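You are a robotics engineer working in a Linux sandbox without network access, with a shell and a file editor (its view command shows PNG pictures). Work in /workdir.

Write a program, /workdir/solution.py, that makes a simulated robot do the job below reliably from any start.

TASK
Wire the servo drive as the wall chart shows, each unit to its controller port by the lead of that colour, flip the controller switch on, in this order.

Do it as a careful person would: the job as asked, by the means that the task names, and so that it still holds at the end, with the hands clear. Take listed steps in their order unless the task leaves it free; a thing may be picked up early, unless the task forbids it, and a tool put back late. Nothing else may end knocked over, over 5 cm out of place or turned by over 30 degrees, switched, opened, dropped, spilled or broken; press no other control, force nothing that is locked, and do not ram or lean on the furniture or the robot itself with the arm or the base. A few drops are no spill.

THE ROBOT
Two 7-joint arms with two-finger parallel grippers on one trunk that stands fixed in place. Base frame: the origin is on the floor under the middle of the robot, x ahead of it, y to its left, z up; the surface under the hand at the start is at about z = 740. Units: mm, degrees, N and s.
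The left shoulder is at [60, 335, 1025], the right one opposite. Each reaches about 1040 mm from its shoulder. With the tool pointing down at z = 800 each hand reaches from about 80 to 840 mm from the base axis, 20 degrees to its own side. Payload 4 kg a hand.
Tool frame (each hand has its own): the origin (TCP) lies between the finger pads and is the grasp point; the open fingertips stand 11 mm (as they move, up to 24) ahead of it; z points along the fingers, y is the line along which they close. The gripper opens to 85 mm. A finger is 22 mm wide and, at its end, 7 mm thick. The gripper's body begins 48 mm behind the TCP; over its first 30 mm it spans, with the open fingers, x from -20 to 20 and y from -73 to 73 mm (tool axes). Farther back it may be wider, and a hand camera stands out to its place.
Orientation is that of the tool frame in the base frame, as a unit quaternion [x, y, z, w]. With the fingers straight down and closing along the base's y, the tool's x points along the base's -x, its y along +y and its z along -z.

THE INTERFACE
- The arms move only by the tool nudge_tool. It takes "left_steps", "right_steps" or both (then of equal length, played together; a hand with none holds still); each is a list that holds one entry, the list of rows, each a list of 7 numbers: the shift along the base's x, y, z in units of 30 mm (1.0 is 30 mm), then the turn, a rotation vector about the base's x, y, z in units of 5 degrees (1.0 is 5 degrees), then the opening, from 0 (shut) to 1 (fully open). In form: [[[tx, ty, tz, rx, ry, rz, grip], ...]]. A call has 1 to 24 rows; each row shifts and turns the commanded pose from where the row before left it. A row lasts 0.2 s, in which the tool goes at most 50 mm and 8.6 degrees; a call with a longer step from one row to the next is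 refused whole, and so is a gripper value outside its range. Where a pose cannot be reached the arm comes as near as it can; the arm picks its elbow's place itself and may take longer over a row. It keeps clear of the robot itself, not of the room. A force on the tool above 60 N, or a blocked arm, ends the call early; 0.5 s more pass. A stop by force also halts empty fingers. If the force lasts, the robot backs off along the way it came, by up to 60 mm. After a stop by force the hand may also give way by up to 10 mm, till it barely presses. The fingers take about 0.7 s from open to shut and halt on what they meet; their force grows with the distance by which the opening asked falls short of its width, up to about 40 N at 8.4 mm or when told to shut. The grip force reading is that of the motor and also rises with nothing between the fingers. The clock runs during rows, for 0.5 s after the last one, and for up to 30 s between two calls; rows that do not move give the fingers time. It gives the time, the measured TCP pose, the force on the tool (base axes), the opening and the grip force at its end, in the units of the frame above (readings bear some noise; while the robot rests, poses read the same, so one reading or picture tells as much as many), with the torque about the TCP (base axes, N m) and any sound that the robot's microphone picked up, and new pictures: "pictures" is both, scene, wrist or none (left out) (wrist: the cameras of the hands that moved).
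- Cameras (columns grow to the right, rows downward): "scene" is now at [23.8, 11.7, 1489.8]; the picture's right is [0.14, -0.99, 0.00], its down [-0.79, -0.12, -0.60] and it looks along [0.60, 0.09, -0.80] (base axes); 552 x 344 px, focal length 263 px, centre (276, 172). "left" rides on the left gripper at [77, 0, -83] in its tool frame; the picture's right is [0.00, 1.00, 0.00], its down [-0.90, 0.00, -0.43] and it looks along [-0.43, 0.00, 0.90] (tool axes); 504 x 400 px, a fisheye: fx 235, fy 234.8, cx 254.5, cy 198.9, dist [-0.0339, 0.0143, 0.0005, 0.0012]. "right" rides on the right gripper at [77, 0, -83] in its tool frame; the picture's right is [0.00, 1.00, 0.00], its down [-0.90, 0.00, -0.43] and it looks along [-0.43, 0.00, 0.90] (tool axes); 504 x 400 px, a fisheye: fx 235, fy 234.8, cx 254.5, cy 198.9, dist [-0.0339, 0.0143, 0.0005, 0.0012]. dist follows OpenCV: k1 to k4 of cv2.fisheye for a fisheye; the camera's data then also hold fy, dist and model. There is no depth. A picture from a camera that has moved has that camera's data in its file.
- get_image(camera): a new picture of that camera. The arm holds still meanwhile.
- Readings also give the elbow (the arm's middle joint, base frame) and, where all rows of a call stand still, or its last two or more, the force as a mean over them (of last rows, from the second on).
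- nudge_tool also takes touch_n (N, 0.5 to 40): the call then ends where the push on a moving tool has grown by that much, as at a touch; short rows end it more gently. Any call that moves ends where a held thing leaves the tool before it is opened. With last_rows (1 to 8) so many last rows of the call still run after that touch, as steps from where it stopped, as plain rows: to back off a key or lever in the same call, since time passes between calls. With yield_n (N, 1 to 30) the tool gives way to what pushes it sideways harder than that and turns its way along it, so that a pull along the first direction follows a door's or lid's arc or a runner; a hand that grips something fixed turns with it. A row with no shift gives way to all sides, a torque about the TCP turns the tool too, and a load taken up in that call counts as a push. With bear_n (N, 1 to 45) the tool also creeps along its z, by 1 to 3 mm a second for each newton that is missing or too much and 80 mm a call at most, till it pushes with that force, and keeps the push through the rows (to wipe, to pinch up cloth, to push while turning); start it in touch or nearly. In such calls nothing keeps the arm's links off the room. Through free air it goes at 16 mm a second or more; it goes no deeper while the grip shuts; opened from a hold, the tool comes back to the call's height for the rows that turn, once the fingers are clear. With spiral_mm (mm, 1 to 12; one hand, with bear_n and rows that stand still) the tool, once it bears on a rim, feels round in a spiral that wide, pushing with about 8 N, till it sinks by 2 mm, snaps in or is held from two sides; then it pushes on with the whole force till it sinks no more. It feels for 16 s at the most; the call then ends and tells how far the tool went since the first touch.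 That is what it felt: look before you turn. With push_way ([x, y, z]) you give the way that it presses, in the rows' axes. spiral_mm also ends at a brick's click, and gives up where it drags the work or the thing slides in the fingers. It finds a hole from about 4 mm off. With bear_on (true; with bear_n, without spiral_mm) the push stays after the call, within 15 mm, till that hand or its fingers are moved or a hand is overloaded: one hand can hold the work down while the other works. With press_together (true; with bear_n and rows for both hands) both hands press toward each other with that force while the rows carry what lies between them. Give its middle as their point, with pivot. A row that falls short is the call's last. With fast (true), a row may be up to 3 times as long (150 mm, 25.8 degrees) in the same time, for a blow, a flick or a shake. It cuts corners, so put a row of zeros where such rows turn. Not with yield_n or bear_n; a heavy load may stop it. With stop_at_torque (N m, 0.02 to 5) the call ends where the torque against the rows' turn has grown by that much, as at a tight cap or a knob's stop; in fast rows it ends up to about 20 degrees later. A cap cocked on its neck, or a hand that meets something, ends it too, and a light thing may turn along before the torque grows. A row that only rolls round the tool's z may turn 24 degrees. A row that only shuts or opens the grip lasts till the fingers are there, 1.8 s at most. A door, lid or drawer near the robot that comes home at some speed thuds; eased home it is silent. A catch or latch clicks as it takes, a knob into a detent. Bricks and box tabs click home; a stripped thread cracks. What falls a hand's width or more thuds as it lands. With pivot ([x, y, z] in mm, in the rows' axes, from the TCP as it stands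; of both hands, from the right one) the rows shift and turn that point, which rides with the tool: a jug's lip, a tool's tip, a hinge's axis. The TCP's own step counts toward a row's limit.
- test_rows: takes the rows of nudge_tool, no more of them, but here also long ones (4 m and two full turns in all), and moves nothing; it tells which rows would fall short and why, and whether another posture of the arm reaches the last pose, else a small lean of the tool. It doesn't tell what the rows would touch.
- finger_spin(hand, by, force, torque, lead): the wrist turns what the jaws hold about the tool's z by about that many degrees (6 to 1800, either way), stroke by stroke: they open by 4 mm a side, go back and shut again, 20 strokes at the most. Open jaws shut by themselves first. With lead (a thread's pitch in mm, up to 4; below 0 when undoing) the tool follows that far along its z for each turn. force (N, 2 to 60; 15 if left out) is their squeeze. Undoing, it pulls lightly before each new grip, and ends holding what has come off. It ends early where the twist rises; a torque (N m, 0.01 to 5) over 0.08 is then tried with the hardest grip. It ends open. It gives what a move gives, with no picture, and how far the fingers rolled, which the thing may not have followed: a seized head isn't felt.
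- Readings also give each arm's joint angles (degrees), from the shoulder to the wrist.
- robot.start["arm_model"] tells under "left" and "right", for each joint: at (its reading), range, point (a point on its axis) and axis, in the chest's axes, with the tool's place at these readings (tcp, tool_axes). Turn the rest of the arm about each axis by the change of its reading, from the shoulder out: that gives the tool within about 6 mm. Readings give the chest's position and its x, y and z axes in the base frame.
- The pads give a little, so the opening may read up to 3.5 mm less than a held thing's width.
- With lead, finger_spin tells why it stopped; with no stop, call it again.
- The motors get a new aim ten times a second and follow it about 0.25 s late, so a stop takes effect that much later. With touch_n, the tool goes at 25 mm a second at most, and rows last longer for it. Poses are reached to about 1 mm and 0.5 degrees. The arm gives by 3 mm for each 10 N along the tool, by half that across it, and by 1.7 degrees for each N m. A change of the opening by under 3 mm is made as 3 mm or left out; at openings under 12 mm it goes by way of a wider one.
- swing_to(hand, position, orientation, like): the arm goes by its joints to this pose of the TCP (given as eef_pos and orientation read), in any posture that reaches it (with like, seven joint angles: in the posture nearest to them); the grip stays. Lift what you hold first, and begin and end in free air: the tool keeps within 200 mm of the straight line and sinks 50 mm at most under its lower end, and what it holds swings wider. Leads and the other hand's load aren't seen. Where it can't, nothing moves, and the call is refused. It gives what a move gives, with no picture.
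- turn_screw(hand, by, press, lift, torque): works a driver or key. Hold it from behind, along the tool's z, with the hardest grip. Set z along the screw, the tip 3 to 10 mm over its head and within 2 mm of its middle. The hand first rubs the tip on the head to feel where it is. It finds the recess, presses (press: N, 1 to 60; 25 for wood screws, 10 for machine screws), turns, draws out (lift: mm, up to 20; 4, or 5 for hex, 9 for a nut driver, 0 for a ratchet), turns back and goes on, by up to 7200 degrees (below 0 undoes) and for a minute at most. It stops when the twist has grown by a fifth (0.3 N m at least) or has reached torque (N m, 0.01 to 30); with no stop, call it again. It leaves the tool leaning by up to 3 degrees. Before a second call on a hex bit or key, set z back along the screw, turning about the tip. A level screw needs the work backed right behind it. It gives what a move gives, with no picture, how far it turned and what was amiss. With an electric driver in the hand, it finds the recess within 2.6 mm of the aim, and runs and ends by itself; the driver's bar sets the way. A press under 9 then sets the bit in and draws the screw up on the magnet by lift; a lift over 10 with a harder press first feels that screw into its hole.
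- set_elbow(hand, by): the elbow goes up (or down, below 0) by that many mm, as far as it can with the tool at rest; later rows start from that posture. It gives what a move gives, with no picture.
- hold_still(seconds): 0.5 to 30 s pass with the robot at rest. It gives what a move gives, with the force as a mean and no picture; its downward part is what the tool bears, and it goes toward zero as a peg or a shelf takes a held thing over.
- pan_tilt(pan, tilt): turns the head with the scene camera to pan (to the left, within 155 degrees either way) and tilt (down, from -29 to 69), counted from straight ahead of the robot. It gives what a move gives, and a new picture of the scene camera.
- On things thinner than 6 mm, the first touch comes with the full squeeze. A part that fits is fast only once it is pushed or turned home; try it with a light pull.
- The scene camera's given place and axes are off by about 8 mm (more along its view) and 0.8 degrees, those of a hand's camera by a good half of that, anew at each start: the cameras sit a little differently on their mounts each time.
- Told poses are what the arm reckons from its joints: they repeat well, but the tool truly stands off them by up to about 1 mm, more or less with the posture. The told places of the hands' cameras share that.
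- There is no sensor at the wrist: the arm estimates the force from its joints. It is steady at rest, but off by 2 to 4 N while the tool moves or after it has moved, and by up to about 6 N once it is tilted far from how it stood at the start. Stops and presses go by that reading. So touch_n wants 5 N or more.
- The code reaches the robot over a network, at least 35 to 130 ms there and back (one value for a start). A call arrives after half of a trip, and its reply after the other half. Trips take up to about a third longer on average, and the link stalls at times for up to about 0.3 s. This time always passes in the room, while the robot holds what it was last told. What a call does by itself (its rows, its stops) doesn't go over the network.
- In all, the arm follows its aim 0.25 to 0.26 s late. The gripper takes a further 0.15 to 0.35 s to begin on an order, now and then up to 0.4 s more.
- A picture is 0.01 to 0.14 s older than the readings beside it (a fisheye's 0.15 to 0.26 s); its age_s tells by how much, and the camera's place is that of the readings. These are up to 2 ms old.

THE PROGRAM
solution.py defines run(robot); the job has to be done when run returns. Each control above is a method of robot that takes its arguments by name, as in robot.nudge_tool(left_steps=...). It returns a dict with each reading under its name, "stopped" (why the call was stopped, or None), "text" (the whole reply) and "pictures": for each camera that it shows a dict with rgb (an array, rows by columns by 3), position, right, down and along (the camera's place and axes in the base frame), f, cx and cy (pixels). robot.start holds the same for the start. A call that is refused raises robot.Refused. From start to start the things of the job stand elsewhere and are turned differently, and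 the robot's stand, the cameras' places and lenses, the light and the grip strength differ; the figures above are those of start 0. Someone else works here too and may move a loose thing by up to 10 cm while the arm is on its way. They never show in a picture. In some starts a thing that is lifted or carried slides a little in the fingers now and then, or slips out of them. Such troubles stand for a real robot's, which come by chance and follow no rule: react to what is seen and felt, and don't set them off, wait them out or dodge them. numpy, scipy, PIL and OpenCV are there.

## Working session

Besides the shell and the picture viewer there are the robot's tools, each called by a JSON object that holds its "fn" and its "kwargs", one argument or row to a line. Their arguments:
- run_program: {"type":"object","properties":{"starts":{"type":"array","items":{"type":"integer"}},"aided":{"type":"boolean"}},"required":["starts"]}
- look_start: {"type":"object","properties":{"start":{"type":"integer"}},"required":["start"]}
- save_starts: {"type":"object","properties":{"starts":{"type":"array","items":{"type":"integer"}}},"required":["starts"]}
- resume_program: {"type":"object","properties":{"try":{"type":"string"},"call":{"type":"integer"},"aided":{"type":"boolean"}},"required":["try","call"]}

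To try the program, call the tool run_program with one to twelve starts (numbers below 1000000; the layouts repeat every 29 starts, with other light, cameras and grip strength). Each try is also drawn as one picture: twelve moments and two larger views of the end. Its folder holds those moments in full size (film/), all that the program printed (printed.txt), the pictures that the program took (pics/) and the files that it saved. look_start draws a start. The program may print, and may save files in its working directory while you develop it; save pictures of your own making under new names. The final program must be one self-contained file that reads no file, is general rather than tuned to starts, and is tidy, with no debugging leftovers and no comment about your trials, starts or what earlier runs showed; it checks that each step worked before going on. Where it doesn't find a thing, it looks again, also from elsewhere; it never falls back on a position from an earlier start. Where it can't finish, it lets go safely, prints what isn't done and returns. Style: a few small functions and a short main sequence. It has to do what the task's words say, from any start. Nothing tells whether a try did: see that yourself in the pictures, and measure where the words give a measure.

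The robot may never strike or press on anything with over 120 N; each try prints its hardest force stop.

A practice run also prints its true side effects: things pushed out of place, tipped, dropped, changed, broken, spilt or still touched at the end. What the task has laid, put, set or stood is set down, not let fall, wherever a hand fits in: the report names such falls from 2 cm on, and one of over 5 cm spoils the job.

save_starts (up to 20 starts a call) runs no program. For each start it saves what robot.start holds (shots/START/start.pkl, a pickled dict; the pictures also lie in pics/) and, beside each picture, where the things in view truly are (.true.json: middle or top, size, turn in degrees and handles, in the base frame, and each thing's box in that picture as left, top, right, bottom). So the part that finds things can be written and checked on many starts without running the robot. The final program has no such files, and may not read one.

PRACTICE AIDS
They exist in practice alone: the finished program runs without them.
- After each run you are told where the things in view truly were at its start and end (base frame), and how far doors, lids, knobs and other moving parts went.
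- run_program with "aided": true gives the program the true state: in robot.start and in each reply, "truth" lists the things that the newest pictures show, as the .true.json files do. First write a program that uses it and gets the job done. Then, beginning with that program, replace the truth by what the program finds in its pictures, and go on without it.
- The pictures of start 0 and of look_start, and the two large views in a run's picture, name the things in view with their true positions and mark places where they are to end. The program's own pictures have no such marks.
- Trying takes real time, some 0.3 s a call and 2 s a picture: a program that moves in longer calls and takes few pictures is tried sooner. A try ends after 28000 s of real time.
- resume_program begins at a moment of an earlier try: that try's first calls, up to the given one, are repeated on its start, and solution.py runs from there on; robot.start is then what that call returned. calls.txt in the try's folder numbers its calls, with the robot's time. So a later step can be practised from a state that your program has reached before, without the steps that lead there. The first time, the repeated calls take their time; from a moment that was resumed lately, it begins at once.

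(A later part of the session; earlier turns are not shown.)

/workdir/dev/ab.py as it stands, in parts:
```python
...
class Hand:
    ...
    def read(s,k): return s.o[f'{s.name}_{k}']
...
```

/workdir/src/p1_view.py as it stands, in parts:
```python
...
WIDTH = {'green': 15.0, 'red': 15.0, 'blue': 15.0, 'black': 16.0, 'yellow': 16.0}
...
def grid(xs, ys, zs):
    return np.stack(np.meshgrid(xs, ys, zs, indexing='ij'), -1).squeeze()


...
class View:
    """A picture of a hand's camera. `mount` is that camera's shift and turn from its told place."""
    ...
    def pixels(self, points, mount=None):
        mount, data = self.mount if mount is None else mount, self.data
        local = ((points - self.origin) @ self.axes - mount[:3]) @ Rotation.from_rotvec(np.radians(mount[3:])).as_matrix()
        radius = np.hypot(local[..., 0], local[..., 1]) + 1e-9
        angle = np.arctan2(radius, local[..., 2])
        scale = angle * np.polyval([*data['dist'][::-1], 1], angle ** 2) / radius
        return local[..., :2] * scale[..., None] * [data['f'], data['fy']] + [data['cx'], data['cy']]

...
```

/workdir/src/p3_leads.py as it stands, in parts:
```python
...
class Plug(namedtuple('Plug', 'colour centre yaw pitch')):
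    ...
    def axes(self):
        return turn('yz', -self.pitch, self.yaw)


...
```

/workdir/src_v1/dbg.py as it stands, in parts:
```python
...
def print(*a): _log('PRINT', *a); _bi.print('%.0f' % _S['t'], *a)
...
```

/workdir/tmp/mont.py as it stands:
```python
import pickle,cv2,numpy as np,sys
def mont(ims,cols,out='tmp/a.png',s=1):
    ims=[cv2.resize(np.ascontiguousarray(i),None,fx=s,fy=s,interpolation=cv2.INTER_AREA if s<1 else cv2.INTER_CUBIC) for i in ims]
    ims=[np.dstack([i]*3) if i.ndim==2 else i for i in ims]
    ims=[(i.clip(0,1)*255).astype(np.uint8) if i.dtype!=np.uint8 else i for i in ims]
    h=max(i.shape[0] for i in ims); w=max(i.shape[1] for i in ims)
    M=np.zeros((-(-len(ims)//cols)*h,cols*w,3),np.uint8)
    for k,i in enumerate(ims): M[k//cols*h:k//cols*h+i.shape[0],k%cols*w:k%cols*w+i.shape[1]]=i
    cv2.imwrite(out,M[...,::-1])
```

```bash
cd /workdir && cat src/dbg.py tmp/rp.py; ls runs; ls shots | head -40
```

```text
# ================================================================ debug shim
import time as _time, functools as _ft, builtins as _bi
np.set_printoptions(precision=1, suppress=True, linewidth=220)
_LOG = open('log.txt', 'w'); _S = {'n': 0, 't': 0, 'depth': 0, 'truth': None}
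def _log(*a): _bi.print('%4d %6.1f' % (_S['n'], _S['t']), ' ' * _S['depth'], *a, file=_LOG, flush=True)
def print(*a): _log('PRINT', *a); _bi.print('%.0f' % _S['t'], *a)
def _fmt(v):
    if isinstance(v, Plug): return f'{v.colour}{v.centre} yaw {v.yaw:.0f} pitch {v.pitch:.1f}'
    if isinstance(v, Lead): return f'Lead({[_fmt(p) for p in v.plugs]} len {run_along(v.way)[-1]:.0f})'
    if isinstance(v, Hand): return v.name
    if isinstance(v, (Bench, Scan, View)): return ''
    if isinstance(v, np.ndarray): return str(v.ravel()) if v.size != 9 else 'yaw%.0f' % np.degrees(np.arctan2(-v[0, 1], v[1, 1]))
    if isinstance(v, (list, tuple)): return '(' + ' '.join(filter(None, map(_fmt, v))) + ')'
    return '%.1f' % v if isinstance(v, float) else str(v)
def _wrap(owner, name, pre=True, args=True):
    f = getattr(owner, name) if owner else globals()[name]
    @_ft.wraps(f)
    def g(*a, **k):
        A = _fmt(a) if args else ''
        if pre: _log('>', name, A)
        _S['depth'] += 1
        try: r = f(*a, **k)
        except Trouble as e:
            _S['depth'] -= 1; _log('!', name, e); raise
        _S['depth'] -= 1
        if r is not None and not isinstance(r, Scan): _log('<', name, '' if pre else A, _fmt(r))
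        return r
    setattr(owner, name, g) if owner else globals().__setitem__(name, g)
class _Robot:
    def __init__(s, r): s.r, s.start, s.Refused = r, r.start, r.Refused
    def __getattr__(s, name):
        def call(**k):
            _S['n'] += 1
            o = getattr(s.r, name)(**k); _S['t'] = o.get('t', _S['t']); _S['truth'] = o.get('truth', _S['truth'])
            if name == 'nudge_tool':
                h = 'left' if 'left_steps' in k else 'right'
                extra = [l[:140] for l in o['text'].split('\n') if l and not l.startswith(('t:', 'left_', 'right_', 'chest', 'head', 'left joints', 'right joints'))]
                R = Rotation.from_quat(o[h + '_orientation']).as_matrix()
                _log('.', h[0], o[h + '_eef_pos'], 'lean %.1f' % np.degrees(np.arcsin(-R[2, 0])), 'F', o[h + '_wrist_force'], 'gap', o[h + '_finger_gap'], *extra)
            if name == 'test_rows' and 'every row' not in o['text']: _log('. test', o['text'][:150].replace('\n', ' '))
            return o
        return call
_fs = Bench.find_sockets
def _find_sockets(s):
    _fs(s)
    for h in s.hands: _log('MOUNT', h.name, h.mount.round(3).tolist(), 'SOCKETS', h.sockets[0, 0, [0, 2]], h.sockets[..., 1].ravel())
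Bench.find_sockets = _find_sockets
for _n in ('relay', 'plug_in', 'set_down', 'descend_and_grip', 'push_home', 'switch_on', 'feel_for_hole'):
    if _n in globals(): _wrap(None, _n)
for _n in ('plug_grasp', 'cord_grasp', 'find_knob', 'is_seated', 'held_shift'):
    if _n in globals(): _wrap(None, _n, pre=False)
_wrap(Bench, 'survey'); _wrap(Bench, 'inspect'); _wrap(Bench, 'lead_in', pre=False)
_run = run
def run(robot):
    try: _run(_Robot(robot))
    except Exception:
        import traceback; _log(traceback.format_exc()); raise
import glob,json,re,pickle,sys,os,time
sys.path.insert(0,'tmp')
from mont import mont
exec(''.join(open(f).read() for f in sorted(glob.glob('src/p[1-6]*.py'))))
np.set_printoptions(precision=1,suppress=True,linewidth=200)
def load_run(d):
    """call number -> View"""
    M={m[0]:np.array(eval(m[1])) for m in re.findall(r'MOUNT (\w+) (\[.*?\])',open(d+'/log.txt').read())}
    calls=[int(l.split()[0]) for l in open(d+'/calls.txt') if 'get_image' in l]
    fs=sorted((f for f in glob.glob(d+'/pics/*.png') if not os.path.basename(f).startswith('000')),key=lambda f:int(os.path.basename(f).split('_')[0]))
    def get(c):
        f=fs[calls.index(c)]; p=json.load(open(f[:-3]+'json')); p['rgb']=cv2.imread(f)[...,::-1]
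        v=View(p,M.get(f.split('_')[-1][:-4],np.zeros(6))); v.file=f; return v
    return calls,get
def mosaic(views,x0,x1,y0,y1,z=744,step=1.0):
    P=grid(np.arange(x1,x0,-step),np.arange(y1,y0,-step),z)
    best=np.full(P.shape[:2],1e9); im=np.zeros(P.shape,np.float32)
    for v in views:
        s=v.sample(v.rgb,P); d=np.linalg.norm(P-v.origin,axis=-1); d[np.isnan(s[...,0])]=1e10
        s=s/np.nanmedian(s.reshape(-1,3),0)*170
        m=d<best; im[m]=s[m]; best[m]=d[m]
    return im.clip(0,255).astype(np.uint8)
RGB={'green':(0,255,0),'red':(255,0,90),'blue':(0,200,255),'black':(255,0,255),'yellow':(255,120,0)}
def draw(scan,ways=True,cols=COLOURS,step=1.0):
    lo,hi=scan.points[0,0,0],scan.points[-1,-1,0]
    im=np.ascontiguousarray(mosaic(scan.views,lo[0],hi[0],lo[1],hi[1],746,step))
    P=lambda p:(int(round((hi[1]-p[1])/step)),int(round((hi[0]-p[0])/step)))
    for c in cols:
        for p in scan.plugs(c):
            u=p.axes[:,0]; cv2.arrowedLine(im,P(p.centre-15*u),P(p.centre+28*u),RGB[c],1,cv2.LINE_AA,tipLength=.25)
        if ways and scan.plugs(c):
            for q in scan.follow(scan.plugs(c)[0]): cv2.circle(im,P(q),1,RGB[c],-1)
    return im
def survey_of(calls,get,a,b,face):
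    V=[get(c) for c in calls if a<c<=b]; ys=[v.origin[1] for v in V]
    return Scan(V,(face-440,min(ys)-30),(face-2,max(ys)+30))
003_start0
004_start0
005_start0
005_start25
005_start9
006_start0
006_start12
006_start16
006_start23
006_start25
006_start7
007_start0
007_start12
007_start16
007_start25
008_start14
009_start29
009_start33
009_start35
009_start42
009_start52
009_start54
010_start42
010_start47
010_start52
010_start54
011_start14
012_start29
012_start43
0
1
10
11
12
13
14
15
16
17
18
19
2
20
21
22
23
24
25
26
27
28
3
4
5
6
7
8
9
```

```bash
cd /workdir && ls runs/012_start29 runs/012_start29/pics | head -30; ls tmp dev; cat tmp/mont.py; ls shots/0 shots/0/pics; python3 -c "
import json;d=json.load(open(__import__('glob').glob('shots/0/pics/*scene.true.json')[0]));print(json.dumps(d)[:3500])"
```

```text
runs/012_start29:
calls.txt
film
film.png
log.txt
pics
printed.txt
solution.py

runs/012_start29/pics:
000_left.json
000_left.png
000_right.json
000_right.png
000_scene.json
000_scene.png
009_left.json
009_left.png
012_left.json
012_left.png
017_right.json
017_right.png
021_right.json
021_right.png
025_right.json
025_right.png
029_right.json
029_right.png
032_right.json
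032_right.png
dev:
ab.py
aided.py
base.py
cam.py
e1.py
e2.py
e3.py
kin.py

tmp:
a.png
b.png
c.png
c1.py
cal.pkl
f1.py
f2.py
fix0.pkl
lay.py
mont.py
mounts.pkl
r1.py
r2.py
r3.py
rp.py
stat.py
t1.py
t2.py
t3.py
t4.py
up.py
import pickle,cv2,numpy as np,sys
def mont(ims,cols,out='tmp/a.png',s=1):
    ims=[cv2.resize(np.ascontiguousarray(i),None,fx=s,fy=s,interpolation=cv2.INTER_AREA if s<1 else cv2.INTER_CUBIC) for i in ims]
    ims=[np.dstack([i]*3) if i.ndim==2 else i for i in ims]
    ims=[(i.clip(0,1)*255).astype(np.uint8) if i.dtype!=np.uint8 else i for i in ims]
    h=max(i.shape[0] for i in ims); w=max(i.shape[1] for i in ims)
    M=np.zeros((-(-len(ims)//cols)*h,cols*w,3),np.uint8)
    for k,i in enumerate(ims): M[k//cols*h:k//cols*h+i.shape[0],k%cols*w:k%cols*w+i.shape[1]]=i
    cv2.imwrite(out,M[...,::-1])
shots/0:
pics
start.pkl

shots/0/pics:
000_left.json
000_left.png
000_left.true.json
000_right.json
000_right.png
000_right.true.json
000_scene.json
000_scene.png
000_scene.true.json
{"time_s": 0.0, "things": [{"name": "black lead", "centre": [460.0, -147.0, 745.0], "corners": [[403.0, -106.0, 745.0], [402.0, -191.0, 743.0], [563.0, -193.0, 748.0], [554.0, -87.0, 748.0]], "top_z": 748.0, "box": [322, 183, 360, 232]}, {"name": "black plug", "centre": [588.0, -84.0, 748.0], "size": [16.0, 16.0, 72.0], "yaw": -86.0, "tilt": 90, "foot_top_z": [740.0, 756.0], "box": [320, 166, 325, 183]}, {"name": "black plug", "centre": [597.0, -192.0, 748.0], "size": [16.0, 16.0, 72.0], "yaw": -89.0, "tilt": 90, "foot_top_z": [740.0, 756.0], "box": [351, 167, 357, 184]}, {"name": "yellow lead", "centre": [444.0, 310.0, 743.0], "corners": [[373.0, 298.0, 742.0], [513.0, 221.0, 748.0], [556.0, 322.0, 748.0], [398.0, 370.0, 742.0]], "top_z": 748.0, "box": [178, 169, 232, 218]}, {"name":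 "yellow plug", "centre": [587.0, 309.0, 748.0], "size": [16.0, 16.0, 72.0], "yaw": -113.0, "tilt": 90, "foot_top_z": [740.0, 756.0], "box": [207, 156, 220, 170]}, {"name": "yellow plug", "centre": [544.0, 207.0, 748.0], "size": [16.0, 16.0, 72.0], "yaw": -113.0, "tilt": 90, "foot_top_z": [740.0, 756.0], "box": [232, 168, 244, 183]}, {"name": "blue lead", "centre": [437.0, -3.0, 744.0], "corners": [[364.0, -6.0, 742.0], [405.0, -70.0, 743.0], [549.0, 3.0, 747.0], [492.0, 97.0, 748.0]], "top_z": 748.0, "box": [267, 181, 317, 233]}, {"name": "blue plug", "centre": [513.0, 112.0, 748.0], "size": [15.0, 15.0, 55.0], "yaw": -55.0, "tilt": 89, "foot_top_z": [740.0, 756.0], "box": [259, 179, 268, 192]}, {"name": "blue plug", "centre": [570.0, 16.0, 747.0], "size": [15.0, 15.0, 55.0], "yaw": -59.0, "tilt": 90, "foot_top_z": [740.0, 755.0], "box": [289, 169, 297, 181]}, {"name": "green lead", "centre": [493.0, -141.0, 743.0], "corners": [[424.0, -160.0, 742.0], [565.0, -229.0, 747.0], [603.0, -126.0, 747.0], [459.0, -78.0, 742.0]], "top_z": 747.0, "box": [318, 173, 365, 221]}, {"name": "green plug", "centre": [625.0, -134.0, 747.0], "size": [15.0, 15.0, 52.0], "yaw": -111.0, "tilt": 90, "foot_top_z": [740.0, 755.0], "box": [333, 163, 340, 173]}, {"name": "green plug", "centre": [587.0, -238.0, 747.0], "size": [15.0, 15.0, 52.0], "yaw": -110.0, "tilt": 90, "foot_top_z": [740.0, 755.0], "box": [364, 174, 371, 185]}, {"name": "red lead", "centre": [481.0, 15.0, 744.0], "corners": [[416.0, 51.0, 746.0], [420.0, -22.0, 744.0], [576.0, -42.0, 747.0], [582.0, 74.0, 747.0]], "top_z": 747.0, "box": [273, 171, 311, 219]}, {"name": "red plug", "centre": [606.0, 74.0, 747.0], "size": [15.0, 15.0, 52.0], "yaw": -89.0, "tilt": 90, "foot_top_z": [740.0, 755.0], "box": [276, 160, 281, 171]}, {"name":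 "red plug", "centre": [600.0, -40.0, 747.0], "size": [15.0, 15.0, 52.0], "yaw": -84.0, "tilt": 90, "foot_top_z": [740.0, 755.0], "box": [307, 165, 312, 177]}, {"name": "controller switch", "centre": [715.0, -40.0, 848.0], "handles": [[715.0, -40.0, 853.0]], "moves": "turns", "axis": [0.0, 0.0, -1.0], "pivot": [715.0, -40.0, 838.0], "now": 0.0, "shut_open": [0.0, 90.0], "box": [310, 121, 319, 133]}]}
```

View /workdir/start0/pics/000_scene.png

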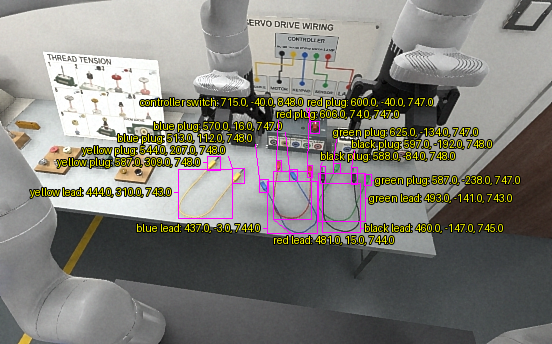

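```bash
cd /workdir && ls runs/012_start29/film runs/007_start12/film; grep -v '^ *[0-9]* *[0-9.]* *\. [lr] ' runs/012_start43/log.txt | cut -c1-170 | head -60
```

```text
runs/007_start12/film:
00_0s.png
01_27s.png
02_47s.png
03_62s.png
04_83s.png
05_100s.png
06_120s.png
07_141s.png
08_166s.png
09_182s.png
10_207s.png
11_227s.png

runs/012_start29/film:
00_0s.png
01_62s.png
02_115s.png
03_214s.png
04_331s.png
05_510s.png
06_746s.png
07_919s.png
08_1133s.png
09_1467s.png
10_1807s.png
11_2183s.png
  88  135.0  MOUNT left [6.008, 3.261, 5.848, -0.225, 0.173, 0.097] SOCKETS [685.  785.4] [-321.9  -71.5 -402.3 -112.  -216.5  -31.5   48.7  169.2    8.4  304.5]
  88  135.0  MOUNT right [1.284, 4.202, -4.841, 0.016, -0.019, 0.174] SOCKETS [683.7 787.2] [-322.1  -71.3 -404.4 -111.6 -216.8  -31.3   48.9  169.7    8.4  299. ]
  88  135.0  > survey ()
 124  172.0  < lead_in (green) Lead(['green[ 559.4 -427.4  748. ] yaw -21 pitch -0.3', 'green[ 601.4 -325.8  748.8] yaw -21 pitch 0.4'] len 458)
 124  172.0  < lead_in (red) Lead(['red[613.1 -96.3 747.9] yaw -13 pitch 0.6', 'red[638.3  11.5 746.7] yaw -12 pitch 1.5'] len 460)
 124  172.0  < lead_in (blue) Lead(['blue[551.2  65.1 746.8] yaw 1 pitch -0.5', 'blue[548.9 175.5 747. ] yaw 1 pitch 0.1'] len 463)
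 124  172.0  < lead_in (black) Lead(['black[ 573.5 -253.6  747.2] yaw 5 pitch -2.6', 'black[ 560.7 -143.7  746.5] yaw 11 pitch 1.9'] len 461)
 124  172.0  < lead_in (yellow) Lead(['yellow[541.6 276.4 747.8] yaw -25 pitch -1.5', 'yellow[588.4 375.8 748.9] yaw -25 pitch -1.1'] len 457)
 124  172.0  > relay (Lead(['black[ 573.5 -253.6  747.2] yaw 5 pitch -2.6', 'black[ 560.7 -143.7  746.5] yaw 11 pitch 1.9'] len 461) [513.7 283.7 748. ])
 124  172.0    > inspect (right [ 371.7 -225.4  745.5])
 133  185.8   < cord_grasp (Lead(['black[ 573.5 -253.6  747.2] yaw 5 pitch -2.6', 'black[ 560.7 -143.7  746.5] yaw 11 pitch 1.9'] len 461) 111) (right ([ 371.7 -221.4  76
 135  188.3   . test left hand would fall short: row 5, 6, 7 (row 5: joint 4 at its end (1 is at the shoulder); short by 7.0 mm and 0.0 degrees; another posture of the ar
 136  188.3   . test left hand would fall short: row 5, 6, 7 (row 5: joint 4 at its end (1 is at the shoulder); short by 11.0 mm and 0.0 degrees; another posture of the a
 137  188.3   . test right hand would fall short: row 7, 8, 9 (row 7: joint 4, 6 at its end (1 is at the shoulder); short by 100.0 mm and 2.0 degrees; another posture of 
 138  188.3   . test right hand would fall short: row 7, 8, 9 (row 7: joint 4, 6 at its end (1 is at the shoulder); short by 107.0 mm and 1.0 degrees; another posture of 
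 138  188.3  ! relay no hand can carry the black lead
 138  188.3  PRINT no hand can carry the black lead
 138  188.3  > survey ()
 172  218.1  < lead_in (green) Lead(['green[ 559.4 -427.5  748.4] yaw -21 pitch -0.1', 'green[ 601.4 -326.   749. ] yaw -21 pitch 0.6'] len 458)
 172  218.1  < lead_in (red) Lead(['red[613.3 -96.3 747.4] yaw -13 pitch 0.4', 'red[638.   11.6 747. ] yaw -12 pitch 1.0'] len 459)
 172  218.1  < lead_in (blue) Lead(['blue[550.8  65.  747.3] yaw 1 pitch 0.1', 'blue[549.1 175.  746.8] yaw 1 pitch 0.3'] len 463)
 172  218.1  < lead_in (black) Lead(['black[ 573.7 -253.8  747.1] yaw 5 pitch -3.2', 'black[ 560.7 -143.8  745.9] yaw 10 pitch 1.4'] len 459)
 172  218.1  < lead_in (yellow) Lead(['yellow[541.6 276.1 747.2] yaw -25 pitch -1.8', 'yellow[588.4 375.8 748. ] yaw -25 pitch -0.8'] len 458)
 172  218.1  > relay (Lead(['black[ 573.7 -253.8  747.1] yaw 5 pitch -3.2', 'black[ 560.7 -143.8  745.9] yaw 10 pitch 1.4'] len 459) [513.7 283.7 748. ])
 172  218.1    > inspect (right [ 371.7 -225.4  745.1])
 181  231.5   < cord_grasp (Lead(['black[ 573.7 -253.8  747.1] yaw 5 pitch -3.2', 'black[ 560.7 -143.8  745.9] yaw 10 pitch 1.4'] len 459) 111) (right ([ 371.7 -221.4  76
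 183  234.1   . test left hand would fall short: row 5, 6, 7 (row 5: joint 4 at its end (1 is at the shoulder); short by 8.0 mm and 0.0 degrees; another posture of the ar
 184  234.1   . test left hand would fall short: row 5, 6, 7 (row 5: joint 4 at its end (1 is at the shoulder); short by 10.0 mm and 0.0 degrees; another posture of the a
 185  234.1   . test right hand would fall short: row 7, 8, 9 (row 7: joint 4, 6 at its end (1 is at the shoulder); short by 101.0 mm and 2.0 degrees; another posture of 
 186  234.1   . test right hand would fall short: row 7, 8, 9 (row 7: joint 4, 6 at its end (1 is at the shoulder); short by 100.0 mm and 2.0 degrees; another posture of 
 186  234.1  ! relay no hand can carry the black lead
 186  234.1  PRINT no hand can carry the black lead
 186  234.1  > survey ()
 220  264.3  < lead_in (green) Lead(['green[ 559.4 -427.4  748.3] yaw -21 pitch -0.1', 'green[ 601.2 -325.8  748.8] yaw -21 pitch 0.2'] len 458)
 220  264.3  < lead_in (red) Lead(['red[613.2 -96.2 747.3] yaw -13 pitch 0.7', 'red[637.9  11.7 747.4] yaw -13 pitch 0.6'] len 459)
 220  264.3  < lead_in (blue) Lead(['blue[550.8  65.  747.7] yaw 1 pitch -0.0', 'blue[549.  175.  746.7] yaw 1 pitch 0.2'] len 462)
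 220  264.3  < lead_in (black) Lead(['black[ 573.3 -253.8  746.9] yaw 5 pitch -3.5', 'black[ 560.6 -143.7  745.9] yaw 11 pitch 0.4'] len 459)
 220  264.3  < lead_in (yellow) Lead(['yellow[541.6 276.  746.9] yaw -25 pitch -1.9', 'yellow[588.5 375.8 747.8] yaw -25 pitch -1.3'] len 458)
 220  264.3  > relay (Lead(['black[ 573.3 -253.8  746.9] yaw 5 pitch -3.5', 'black[ 560.6 -143.7  745.9] yaw 11 pitch 0.4'] len 459) [513.7 283.7 748. ])
 220  264.3    > inspect (right [ 371.7 -225.4  745.4])
 230  280.2   < cord_grasp (Lead(['black[ 573.3 -253.8  746.9] yaw 5 pitch -3.5', 'black[ 560.6 -143.7  745.9] yaw 11 pitch 0.4'] len 459) 111) (right ([ 371.7 -221.4  76
 232  282.8   . test left hand would fall short: row 5, 6 (row 5: joint 4 at its end (1 is at the shoulder); short by 5.0 mm and 0.0 degrees; another posture of the arm r
 233  282.8   . test left hand would fall short: row 5, 6, 7 (row 5: joint 4 at its end (1 is at the shoulder); short by 10.0 mm and 0.0 degrees; another posture of the a
 234  282.8   . test right hand would fall short: row 7, 8, 9 (row 7: joint 4, 6 at its end (1 is at the shoulder); short by 101.0 mm and 2.0 degrees; another posture of 
 235  282.8   . test right hand would fall short: row 7, 8, 9 (row 7: joint 4, 6 at its end (1 is at the shoulder); short by 100.0 mm and 2.0 degrees; another posture of 
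 235  282.8  ! relay no hand can carry the black lead
 235  282.8  PRINT no hand can carry the black lead
 235  282.8  > survey ()
 269  314.1  < lead_in (green) Lead(['green[ 559.7 -427.3  748.7] yaw -21 pitch -0.9', 'green[ 601.6 -325.9  749.3] yaw -21 pitch -1.0'] len 458)
 269  314.1  < lead_in (red) Lead(['red[612.6 -96.5 748. ] yaw -13 pitch 0.6', 'red[637.9  11.2 746.8] yaw -13 pitch 1.2'] len 459)
 269  314.1  < lead_in (blue) Lead(['blue[550.8  64.5 747. ] yaw 1 pitch -0.0', 'blue[549.2 174.8 746.5] yaw 1 pitch -0.1'] len 463)
 269  314.1  < lead_in (black) Lead(['black[ 573.5 -253.8  747.2] yaw 5 pitch -3.5', 'black[ 560.5 -143.8  746.5] yaw 11 pitch 1.2'] len 460)
 269  314.1  < lead_in (yellow) Lead(['yellow[541.5 276.1 747.1] yaw -25 pitch -1.7', 'yellow[588.6 375.5 748.1] yaw -25 pitch -1.1'] len 458)
 269  314.1  > relay (Lead(['red[612.6 -96.5 748. ] yaw -13 pitch 0.6', 'red[637.9  11.2 746.8] yaw -13 pitch 1.2'] len 459) [603.7  43.7 748. ])
 269  314.1    > inspect (left [429.5   2.6 742.4])
 279  329.9   < cord_grasp (Lead(['red[612.6 -96.5 748. ] yaw -13 pitch 0.6', 'red[637.9  11.2 746.8] yaw -13 pitch 1.2'] len 459) 108) (left ([429.7   0.6 764.5] yaw82) 
 280  329.9   > descend_and_grip (left ([429.7   0.6 764.5] yaw82) 20)
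 287  352.2   > set_down (left ([403.4  39.7 770. ] yaw96))
 291  359.3  > survey ()
 326  390.0  < lead_in (green) Lead(['green[ 559.8 -427.2  748.4] yaw -21 pitch 0.2', 'green[ 601.9 -325.7  749.3] yaw -21 pitch 0.6'] len 458)
```

View /workdir/runs/007_start12/film.png

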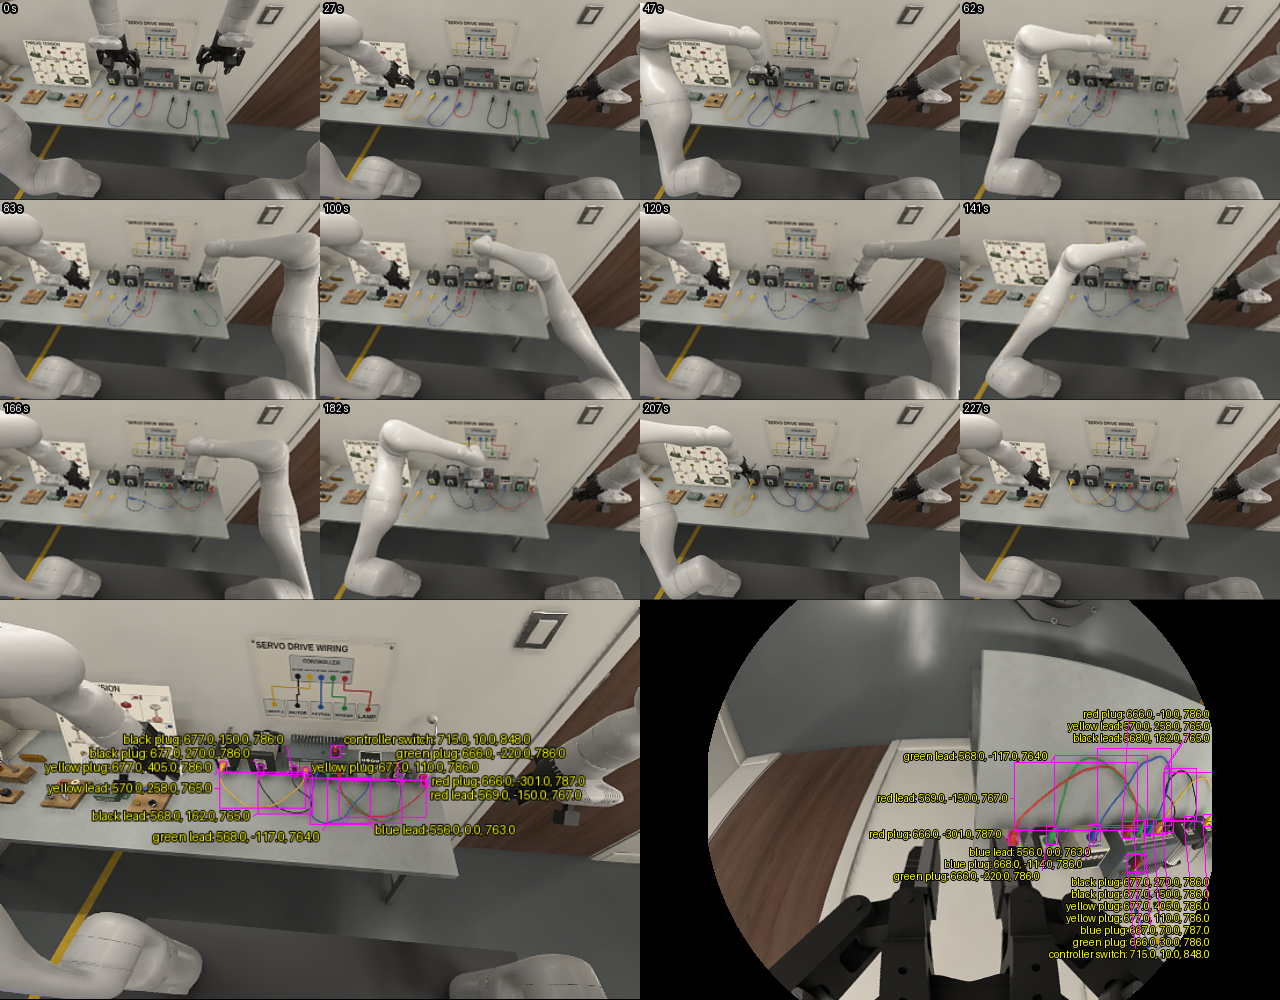

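```bash
cd /workdir && cat > tmp/h0.py <<'E'
exec(open('tmp/rp.py').read())
ims=[]
for n in '016_left,047_right,062_right,077_right,093_left,109_right,125_left,138_left'.split(','):
    im=cv2.imread(f'runs/007_start12/pics/{n}.png')[...,::-1]
    ims.append(im[170:370,174:334])
    print(n,json.load(open(f'runs/007_start12/pics/{n}.json'))['position'])
mont(ims,4,s=2.2)
E
python3 tmp/h0.py
```

```text
016_left [527.4, 272.1, 866.2]
047_right [547.6, -217.5, 865.6]
062_right [547.2, 31.3, 865.5]
077_right [547.6, -298.7, 865.4]
093_left [547.5, -8.4, 865.0]
109_right [545.1, -111.5, 866.5]
125_left [544.2, 70.8, 866.0]
138_left [527.7, 408.6, 866.1]
```

View /workdir/tmp/a.png

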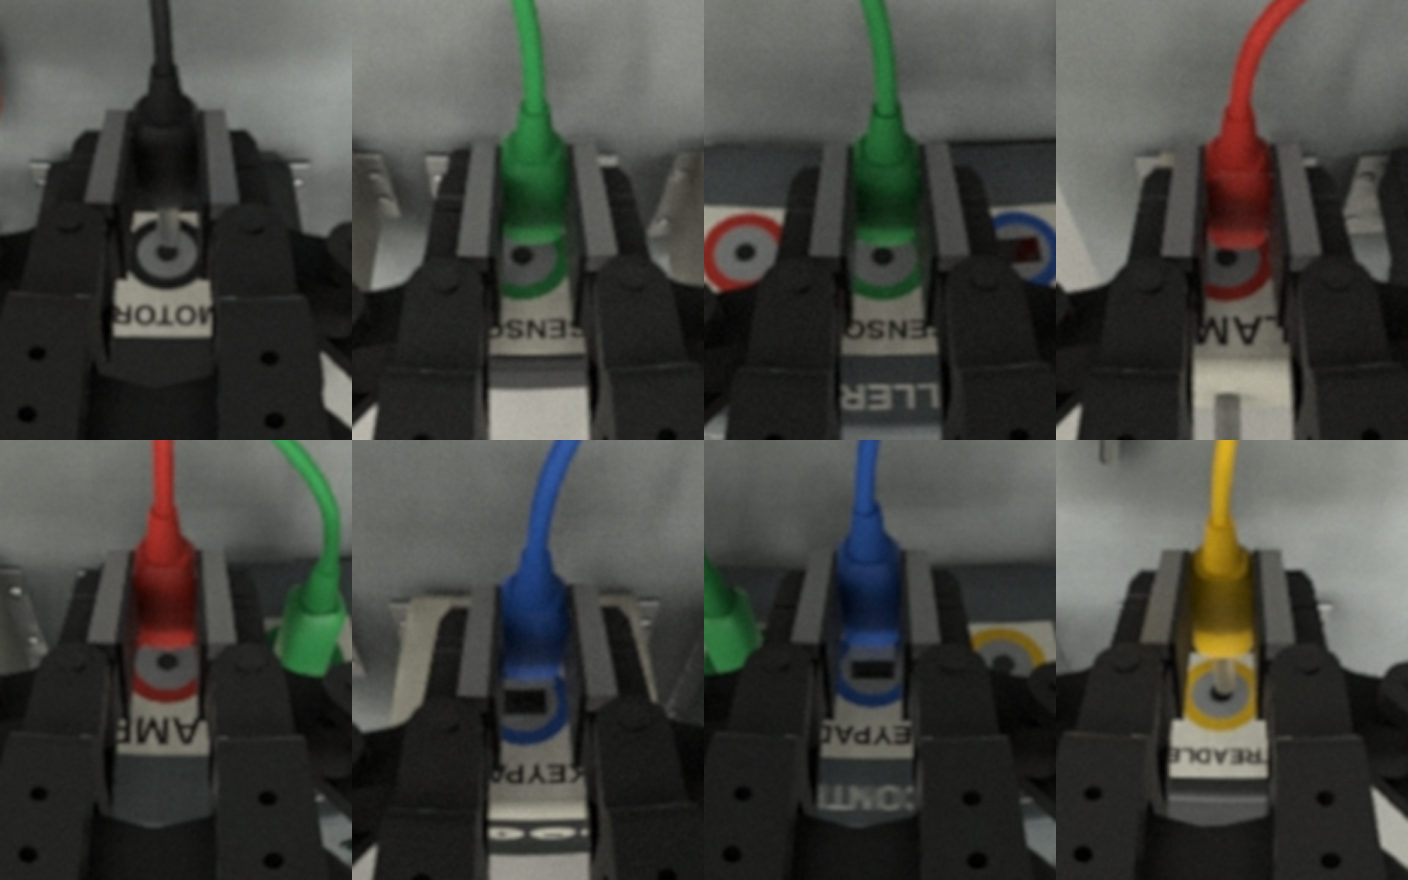

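```bash
cd /workdir && cat > tmp/h1.py <<'E'
exec(open('tmp/rp.py').read())
def fronts():
    out=[]
    for s in (0,12,16,25):
        for f in sorted(glob.glob(f'runs/007_start{s}/pics/*.json')):
            if f.endswith('true.json') or 'scene' in f: continue
            p=json.load(open(f))
            if 855<p['position'][2]<875:
                p['rgb']=cv2.imread(f[:-4]+'png')[...,::-1]; v=View(p,np.zeros(6)); v.file=f; v.s=s
                C=np.array([[0,1,0],[-0.9,0,-0.43],[-0.43,0,0.9]]).T; C=Rotation.from_matrix(C).as_matrix()
                v.R=v.axes@C.T; v.tcp=v.origin-v.R@[77,0,-83]; out.append(v)
    return out
def grey(v,P,im=None):
    at=v.pixels(P); return ndimage.map_coordinates(v.rgb.min(2) if im is None else im,[at[...,1],at[...,0]],order=1)
if __name__=='__main__':
    V=fronts(); print(len(V))
    ims=[]
    for v in V:
        P=grid(11,np.arange(-22,22.1,.25),np.arange(28,-22,-.25)).transpose(1,0,2)@v.R.T+v.tcp
        ims.append(np.dstack([grey(v,P,v.rgb[...,k]) for k in range(3)])/255*1.8)
    mont(ims,9,s=0.9)
E
python3 tmp/h1.py
```

```text
38
```

View /workdir/tmp/a.png

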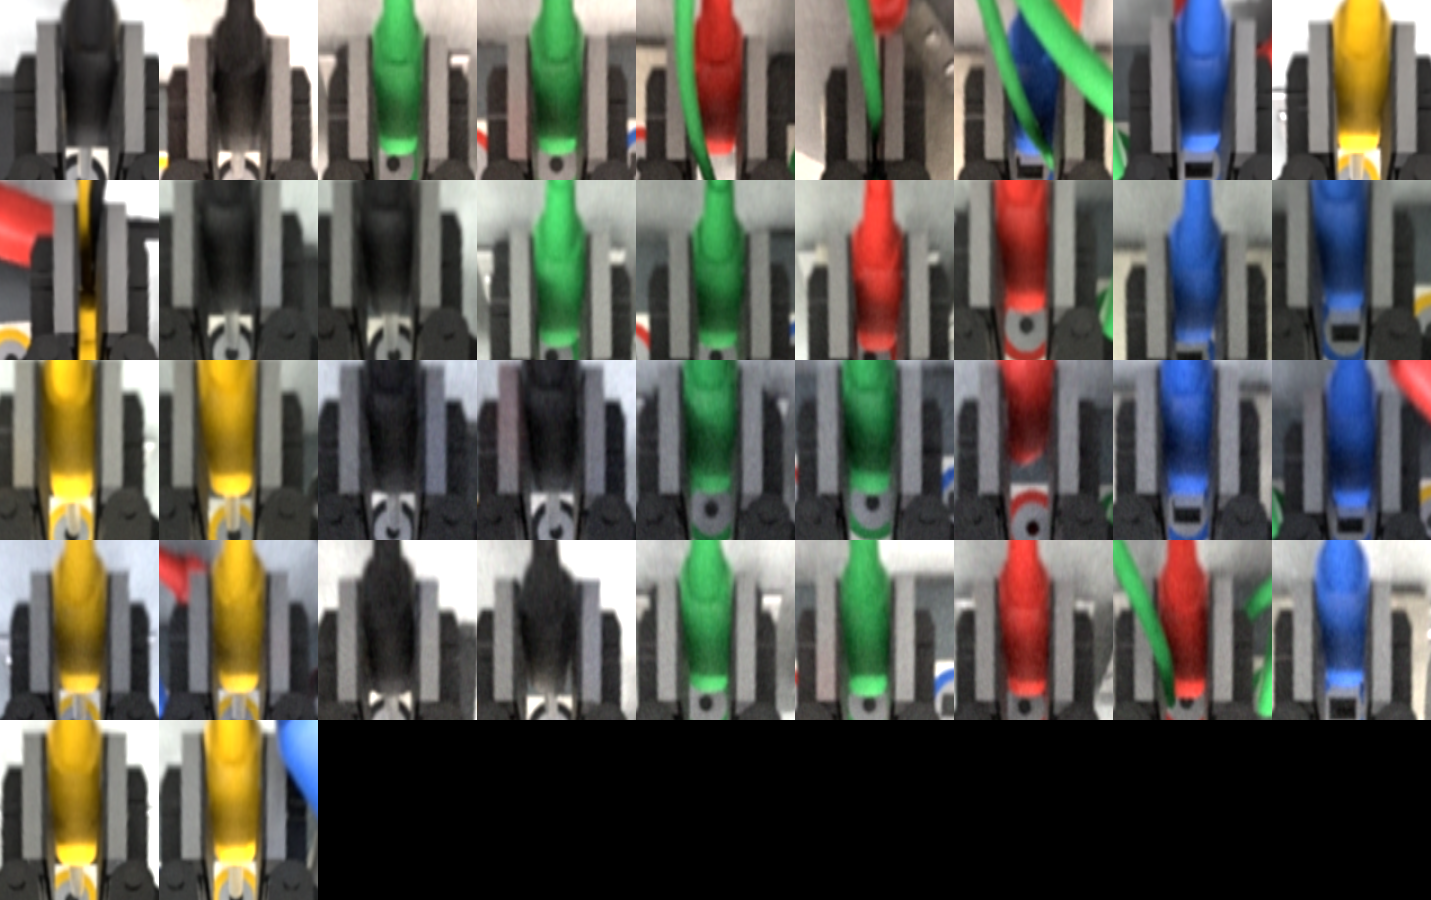

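```bash
cd /workdir && cat > tmp/h2.py <<'E'
exec(open('tmp/h1.py').read().split("if __name__")[0])
V=fronts()
def pads(v,gap):
    ys=np.arange(-24,24.01,.1)
    prof=grey(v,v.tcp+grid(11,ys,np.arange(-4,9.0))@v.R.T).mean(1)
    pat=ndimage.gaussian_filter1d(1.0*(abs(abs(ys[50:-50])-gap/2-5.2)<2.3),4,order=1)
    sc=np.correlate(np.gradient(prof),pat,'valid')
    return (sc.argmax()-50)*.1
ims=[]
for v in V:
    T=json.load(open(v.file[:-4]+'true.json')) if os.path.exists(v.file[:-4]+'true.json') else None
    sw=json.load(open(f'shots/{v.s}/pics/000_scene.true.json'))['things']; sw=[t for t in sw if 'switch' in t['name']][0]['centre']
    face=sw[0]-32
    S={'red':(-312,-20),'green':(-230,20),'blue':(-124,60),'black':(140,260),'yellow':(100,395)}
    col,y=min(((c,sw[1]+y) for c in S for y in S[c]),key=lambda a:abs(a[1]-v.tcp[1]))
    off=pads(v,WIDTH[col])
    st=.25; span=np.arange(-7.5,7.6,st); a,b=np.meshgrid(span,span,indexing='ij')
    rad=np.hypot(a,b)
    pat=(np.maximum(abs(a)/5,abs(b)/3.5) if col=='blue' else rad/2.9)>1
    P=grid(face,y+np.arange(-16,16.1,st),786+np.arange(-20,20.1,st))
    im=grey(v,P).astype(np.float32)
    sc=cv2.matchTemplate(im,cv2.GaussianBlur(pat.astype(np.float32),(0,0),2),cv2.TM_CCOEFF_NORMED,mask=(rad<7.5).astype(np.float32))
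    i,j=np.unravel_index(sc.argmax(),sc.shape); h=len(span)//2; c=P[i+h,j+h]
    print(v.s,v.file[-14:-5],col,'pads %.1f'%off,'hole-true',c-[face,y,786],'score %.2f'%sc.max(),'hole-fingers %.1f'%(c[1]-v.tcp[1]-off), 'dx %.0f'%(face-v.tcp[0]))
    I=np.ascontiguousarray(np.dstack([grey(v,P,v.rgb[...,k]) for k in range(3)]).transpose(1,0,2)*1.5).clip(0,255).astype(np.uint8).copy()
    cv2.drawMarker(I,(int(i+h),int(j+h)),(255,0,255),cv2.MARKER_CROSS,8); ims.append(I)
mont(ims,10,s=1.05)
E
python3 tmp/h2.py
```

```text
0 /018_left black pads 2.9 hole-true [ 0.   3.5 -0.5] score 0.89 hole-fingers -2.1 dx 61
0 035_right black pads -1.1 hole-true [0.  2.2 2.2] score 0.91 hole-fingers 1.5 dx 61
0 050_right green pads -1.2 hole-true [0.  2.2 1.8] score 0.91 hole-fingers -0.8 dx 40
0 065_right green pads -1.2 hole-true [0.  2.2 1.8] score 0.92 hole-fingers 1.3 dx 40
0 080_right red pads -1.1 hole-true [ 0.  -4.  -8.8] score 0.47 hole-fingers -36.7 dx 41
0 092_right red pads -3.4 hole-true [ 0.  -3.8  2.2] score 0.52 hole-fingers -36.3 dx 21
0 110_right blue pads 1.6 hole-true [0.  2.2 4. ] score 0.77 hole-fingers -2.1 dx 44
0 /126_left blue pads 2.5 hole-true [0.  2.2 0.5] score 0.82 hole-fingers -0.6 dx 43
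0 /139_left yellow pads 2.8 hole-true [ 0.   3.  -0.2] score 0.90 hole-fingers -2.0 dx 60
0 /153_left black pads -2.6 hole-true [ 0.  -3.8 -2.8] score 0.43 hole-fingers 4.8 dx 58
12 /016_left black pads -3.2 hole-true [ 0.  -1.8 -4.5] score 0.91 hole-fingers -0.6 dx 60
12 /031_left black pads -3.3 hole-true [ 0.  -1.2 -4.8] score 0.91 hole-fingers 1.7 dx 59
12 047_right green pads 2.4 hole-true [0.  1.8 7.5] score 0.87 hole-fingers -4.1 dx 39
12 062_right green pads -0.3 hole-true [0.  1.8 8. ] score 0.89 hole-fingers 0.6 dx 40
12 077_right red pads 2.6 hole-true [0.  1.8 7.5] score 0.81 hole-fingers -4.5 dx 40
12 /093_left red pads -3.3 hole-true [ 0.  -2.  -5.2] score 0.88 hole-fingers 0.0 dx 40
12 109_right blue pads 2.5 hole-true [0.  1.2 7.8] score 0.88 hole-fingers -3.6 dx 42
12 /125_left blue pads -3.2 hole-true [ 0.  -2.  -4.2] score 0.86 hole-fingers 0.4 dx 43
12 /138_left yellow pads -3.3 hole-true [ 0. -2. -4.] score 0.85 hole-fingers -1.7 dx 60
12 /152_left yellow pads -3.2 hole-true [ 0.  -1.2 -4.2] score 0.90 hole-fingers 1.1 dx 60
16 016_right black pads -2.4 hole-true [ 0.  -2.8 -4.5] score 0.88 hole-fingers -0.0 dx 60
16 031_right black pads -2.2 hole-true [ 0.  -2.5 -5. ] score 0.91 hole-fingers 2.0 dx 61
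16 046_right green pads -2.2 hole-true [ 0.  -2.  -5.2] score 0.93 hole-fingers 0.2 dx 41
16 061_right green pads -2.0 hole-true [ 0.  -2.2 -5.5] score 0.84 hole-fingers 1.0 dx 41
16 089_right red pads -2.8 hole-true [ 0. -2. -5.] score 0.96 hole-fingers 2.3 dx 42
16 104_right blue pads -2.3 hole-true [ 0.  -2.8 -3.5] score 0.82 hole-fingers 0.1 dx 45
16 /119_left blue pads -1.6 hole-true [ 0.  -1.2  0. ] score 0.84 hole-fingers 0.9 dx 43
16 /132_left yellow pads -1.5 hole-true [ 0.  -1.5 -0.5] score 0.91 hole-fingers -0.8 dx 59
16 /146_left yellow pads -1.5 hole-true [ 0.  -1.2 -0.2] score 0.90 hole-fingers 0.4 dx 60
25 016_right black pads -4.0 hole-true [ 0.  -3.   4.2] score 0.91 hole-fingers -0.6 dx 58
25 031_right black pads -1.8 hole-true [ 0.  -3.2  3.5] score 0.94 hole-fingers -0.5 dx 59
25 047_right green pads -4.1 hole-true [ 0. -3.  4.] score 0.92 hole-fingers -0.6 dx 37
25 062_right green pads -4.0 hole-true [ 0. -3.  4.] score 0.90 hole-fingers 1.6 dx 38
25 077_right red pads -4.1 hole-true [ 0. -3.  4.] score 0.88 hole-fingers -0.2 dx 38
25 092_right red pads -4.1 hole-true [ 0.  -2.5  4.5] score 0.52 hole-fingers 1.9 dx 37
25 106_right blue pads -4.0 hole-true [ 0.  -3.5  3.8] score 0.90 hole-fingers -0.1 dx 41
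25 /136_left yellow pads -2.6 hole-true [ 0.  -1.2 -3. ] score 0.91 hole-fingers -1.4 dx 59
25 /150_left yellow pads 0.0 hole-true [ 0. -1. -2.] score 0.84 hole-fingers -1.2 dx 58
```

View /workdir/tmp/a.png

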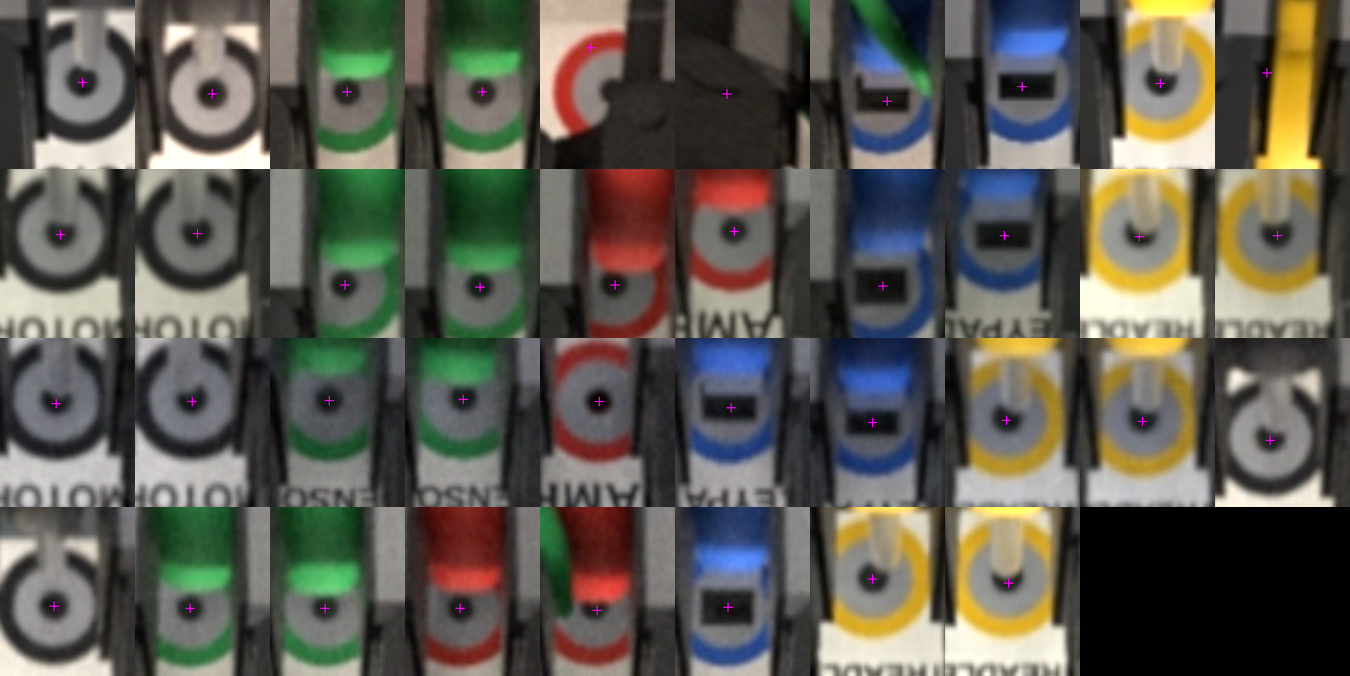

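```bash
cd /workdir && cat > tmp/h3.py <<'E'
exec(open('tmp/h1.py').read().split("if __name__")[0])
V=fronts()
def pads(v):
    mids=np.arange(-5,5.01,.1); out=np.arange(9,17.5,.1)
    def slope(side):
        P=grid(11,np.arange(-4,9.0),0)*0
        loc=np.stack(np.broadcast_arrays(11,mids[:,None,None]+side*out[:,None],np.arange(-4,9.0)),-1)
        return np.gradient(grey(v,v.tcp+loc@v.R.T).mean(2),axis=1)
    sc=(slope(1)*slope(-1)).sum(1)
    return mids[sc.argmax()]
last=None
for v in V:
    key=(v.s,v.file.split('_')[-1][:-5])
    print('\n'+str(key) if key!=last else '', '%.1f'%pads(v),end=''); last=key
E
python3 tmp/h3.py
```

```text
(0, 'left') 3.0
(0, 'right') 0.2 0.2 0.2 -5.0 0.2 -5.0
(0, 'left') 3.0 3.0 2.9
(12, 'left') -3.2 -3.3
(12, 'right') -4.3 1.1 -4.4
(12, 'left') -3.2
(12, 'right') -4.4
(12, 'left') -3.3 -3.2 -3.2
(16, 'right') -1.4 -1.4 -1.4 -1.4 -1.4 -1.4
(16, 'left') 0.1 -5.0 0.1
(25, 'right') -2.6 2.8 -2.6 -2.5 -2.6 -2.6 -2.5
(25, 'left') 4.2 -1.4
```

```bash
cd /workdir && cat > tmp/h3.py <<'E'
exec(open('tmp/h1.py').read().split("if __name__")[0])
V=fronts()
def pads(v):
    mids=np.arange(-5,5.01,.1); out=np.arange(9,17.5,.1)
    def slope(side):
        loc=np.stack(np.broadcast_arrays(11,mids[:,None,None]+side*out[:,None],np.arange(-4,9.0)),-1)
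        return np.maximum(np.gradient(grey(v,v.tcp+loc@v.R.T).mean(2),axis=1)*np.sign(13-out),0)
    a,b=slope(1),slope(-1)
    sc=(a*b).sum(1); k=sc.argmax()
    p=(a*b)[k]
    return mids[k], out[p[:40].argmax()], out[40+p[40:].argmax()]
last=None
for v in V:
    key=(v.s,v.file.split('_')[-1][:-5])
    print('\n'+str(key) if key!=last else '', '%.1f (%.1f %.1f)'%pads(v),end=''); last=key
E
python3 tmp/h3.py
```

```text
(0, 'left') 3.0 (9.6 15.0)
(0, 'right') 0.2 (9.0 14.4) 0.2 (9.0 13.8) 0.2 (9.0 13.8) 0.2 (9.0 13.9) -1.6 (11.9 13.0) 0.2 (9.0 13.8)
(0, 'left') 3.0 (9.0 14.4) 3.0 (9.6 15.0) -3.0 (10.6 13.0)
(12, 'left') -3.2 (9.6 15.2) -3.3 (9.5 15.2)
(12, 'right') 1.1 (9.0 14.0) 1.1 (9.0 14.0) 1.1 (9.0 14.0)
(12, 'left') -3.2 (9.0 14.6)
(12, 'right') 1.0 (9.0 14.0)
(12, 'left') -3.3 (9.0 14.7) -3.2 (9.6 15.2) -3.2 (9.6 15.2)
(16, 'right') -1.4 (9.4 14.9) -1.4 (9.4 14.9) -1.4 (9.0 14.3) -1.4 (9.0 14.5) -1.4 (9.0 14.0) -1.4 (9.0 14.3)
(16, 'left') 0.1 (9.0 13.5) 0.1 (9.0 14.0) 0.1 (9.0 14.0)
(25, 'right') -2.6 (9.0 14.2) -2.6 (9.6 15.0) -2.6 (9.0 13.6) -2.5 (9.0 13.6) -2.6 (9.0 13.6) -2.6 (9.0 13.7) -2.5 (9.0 13.7)
(25, 'left') -1.4 (9.2 14.5) -1.4 (9.2 14.5)
```

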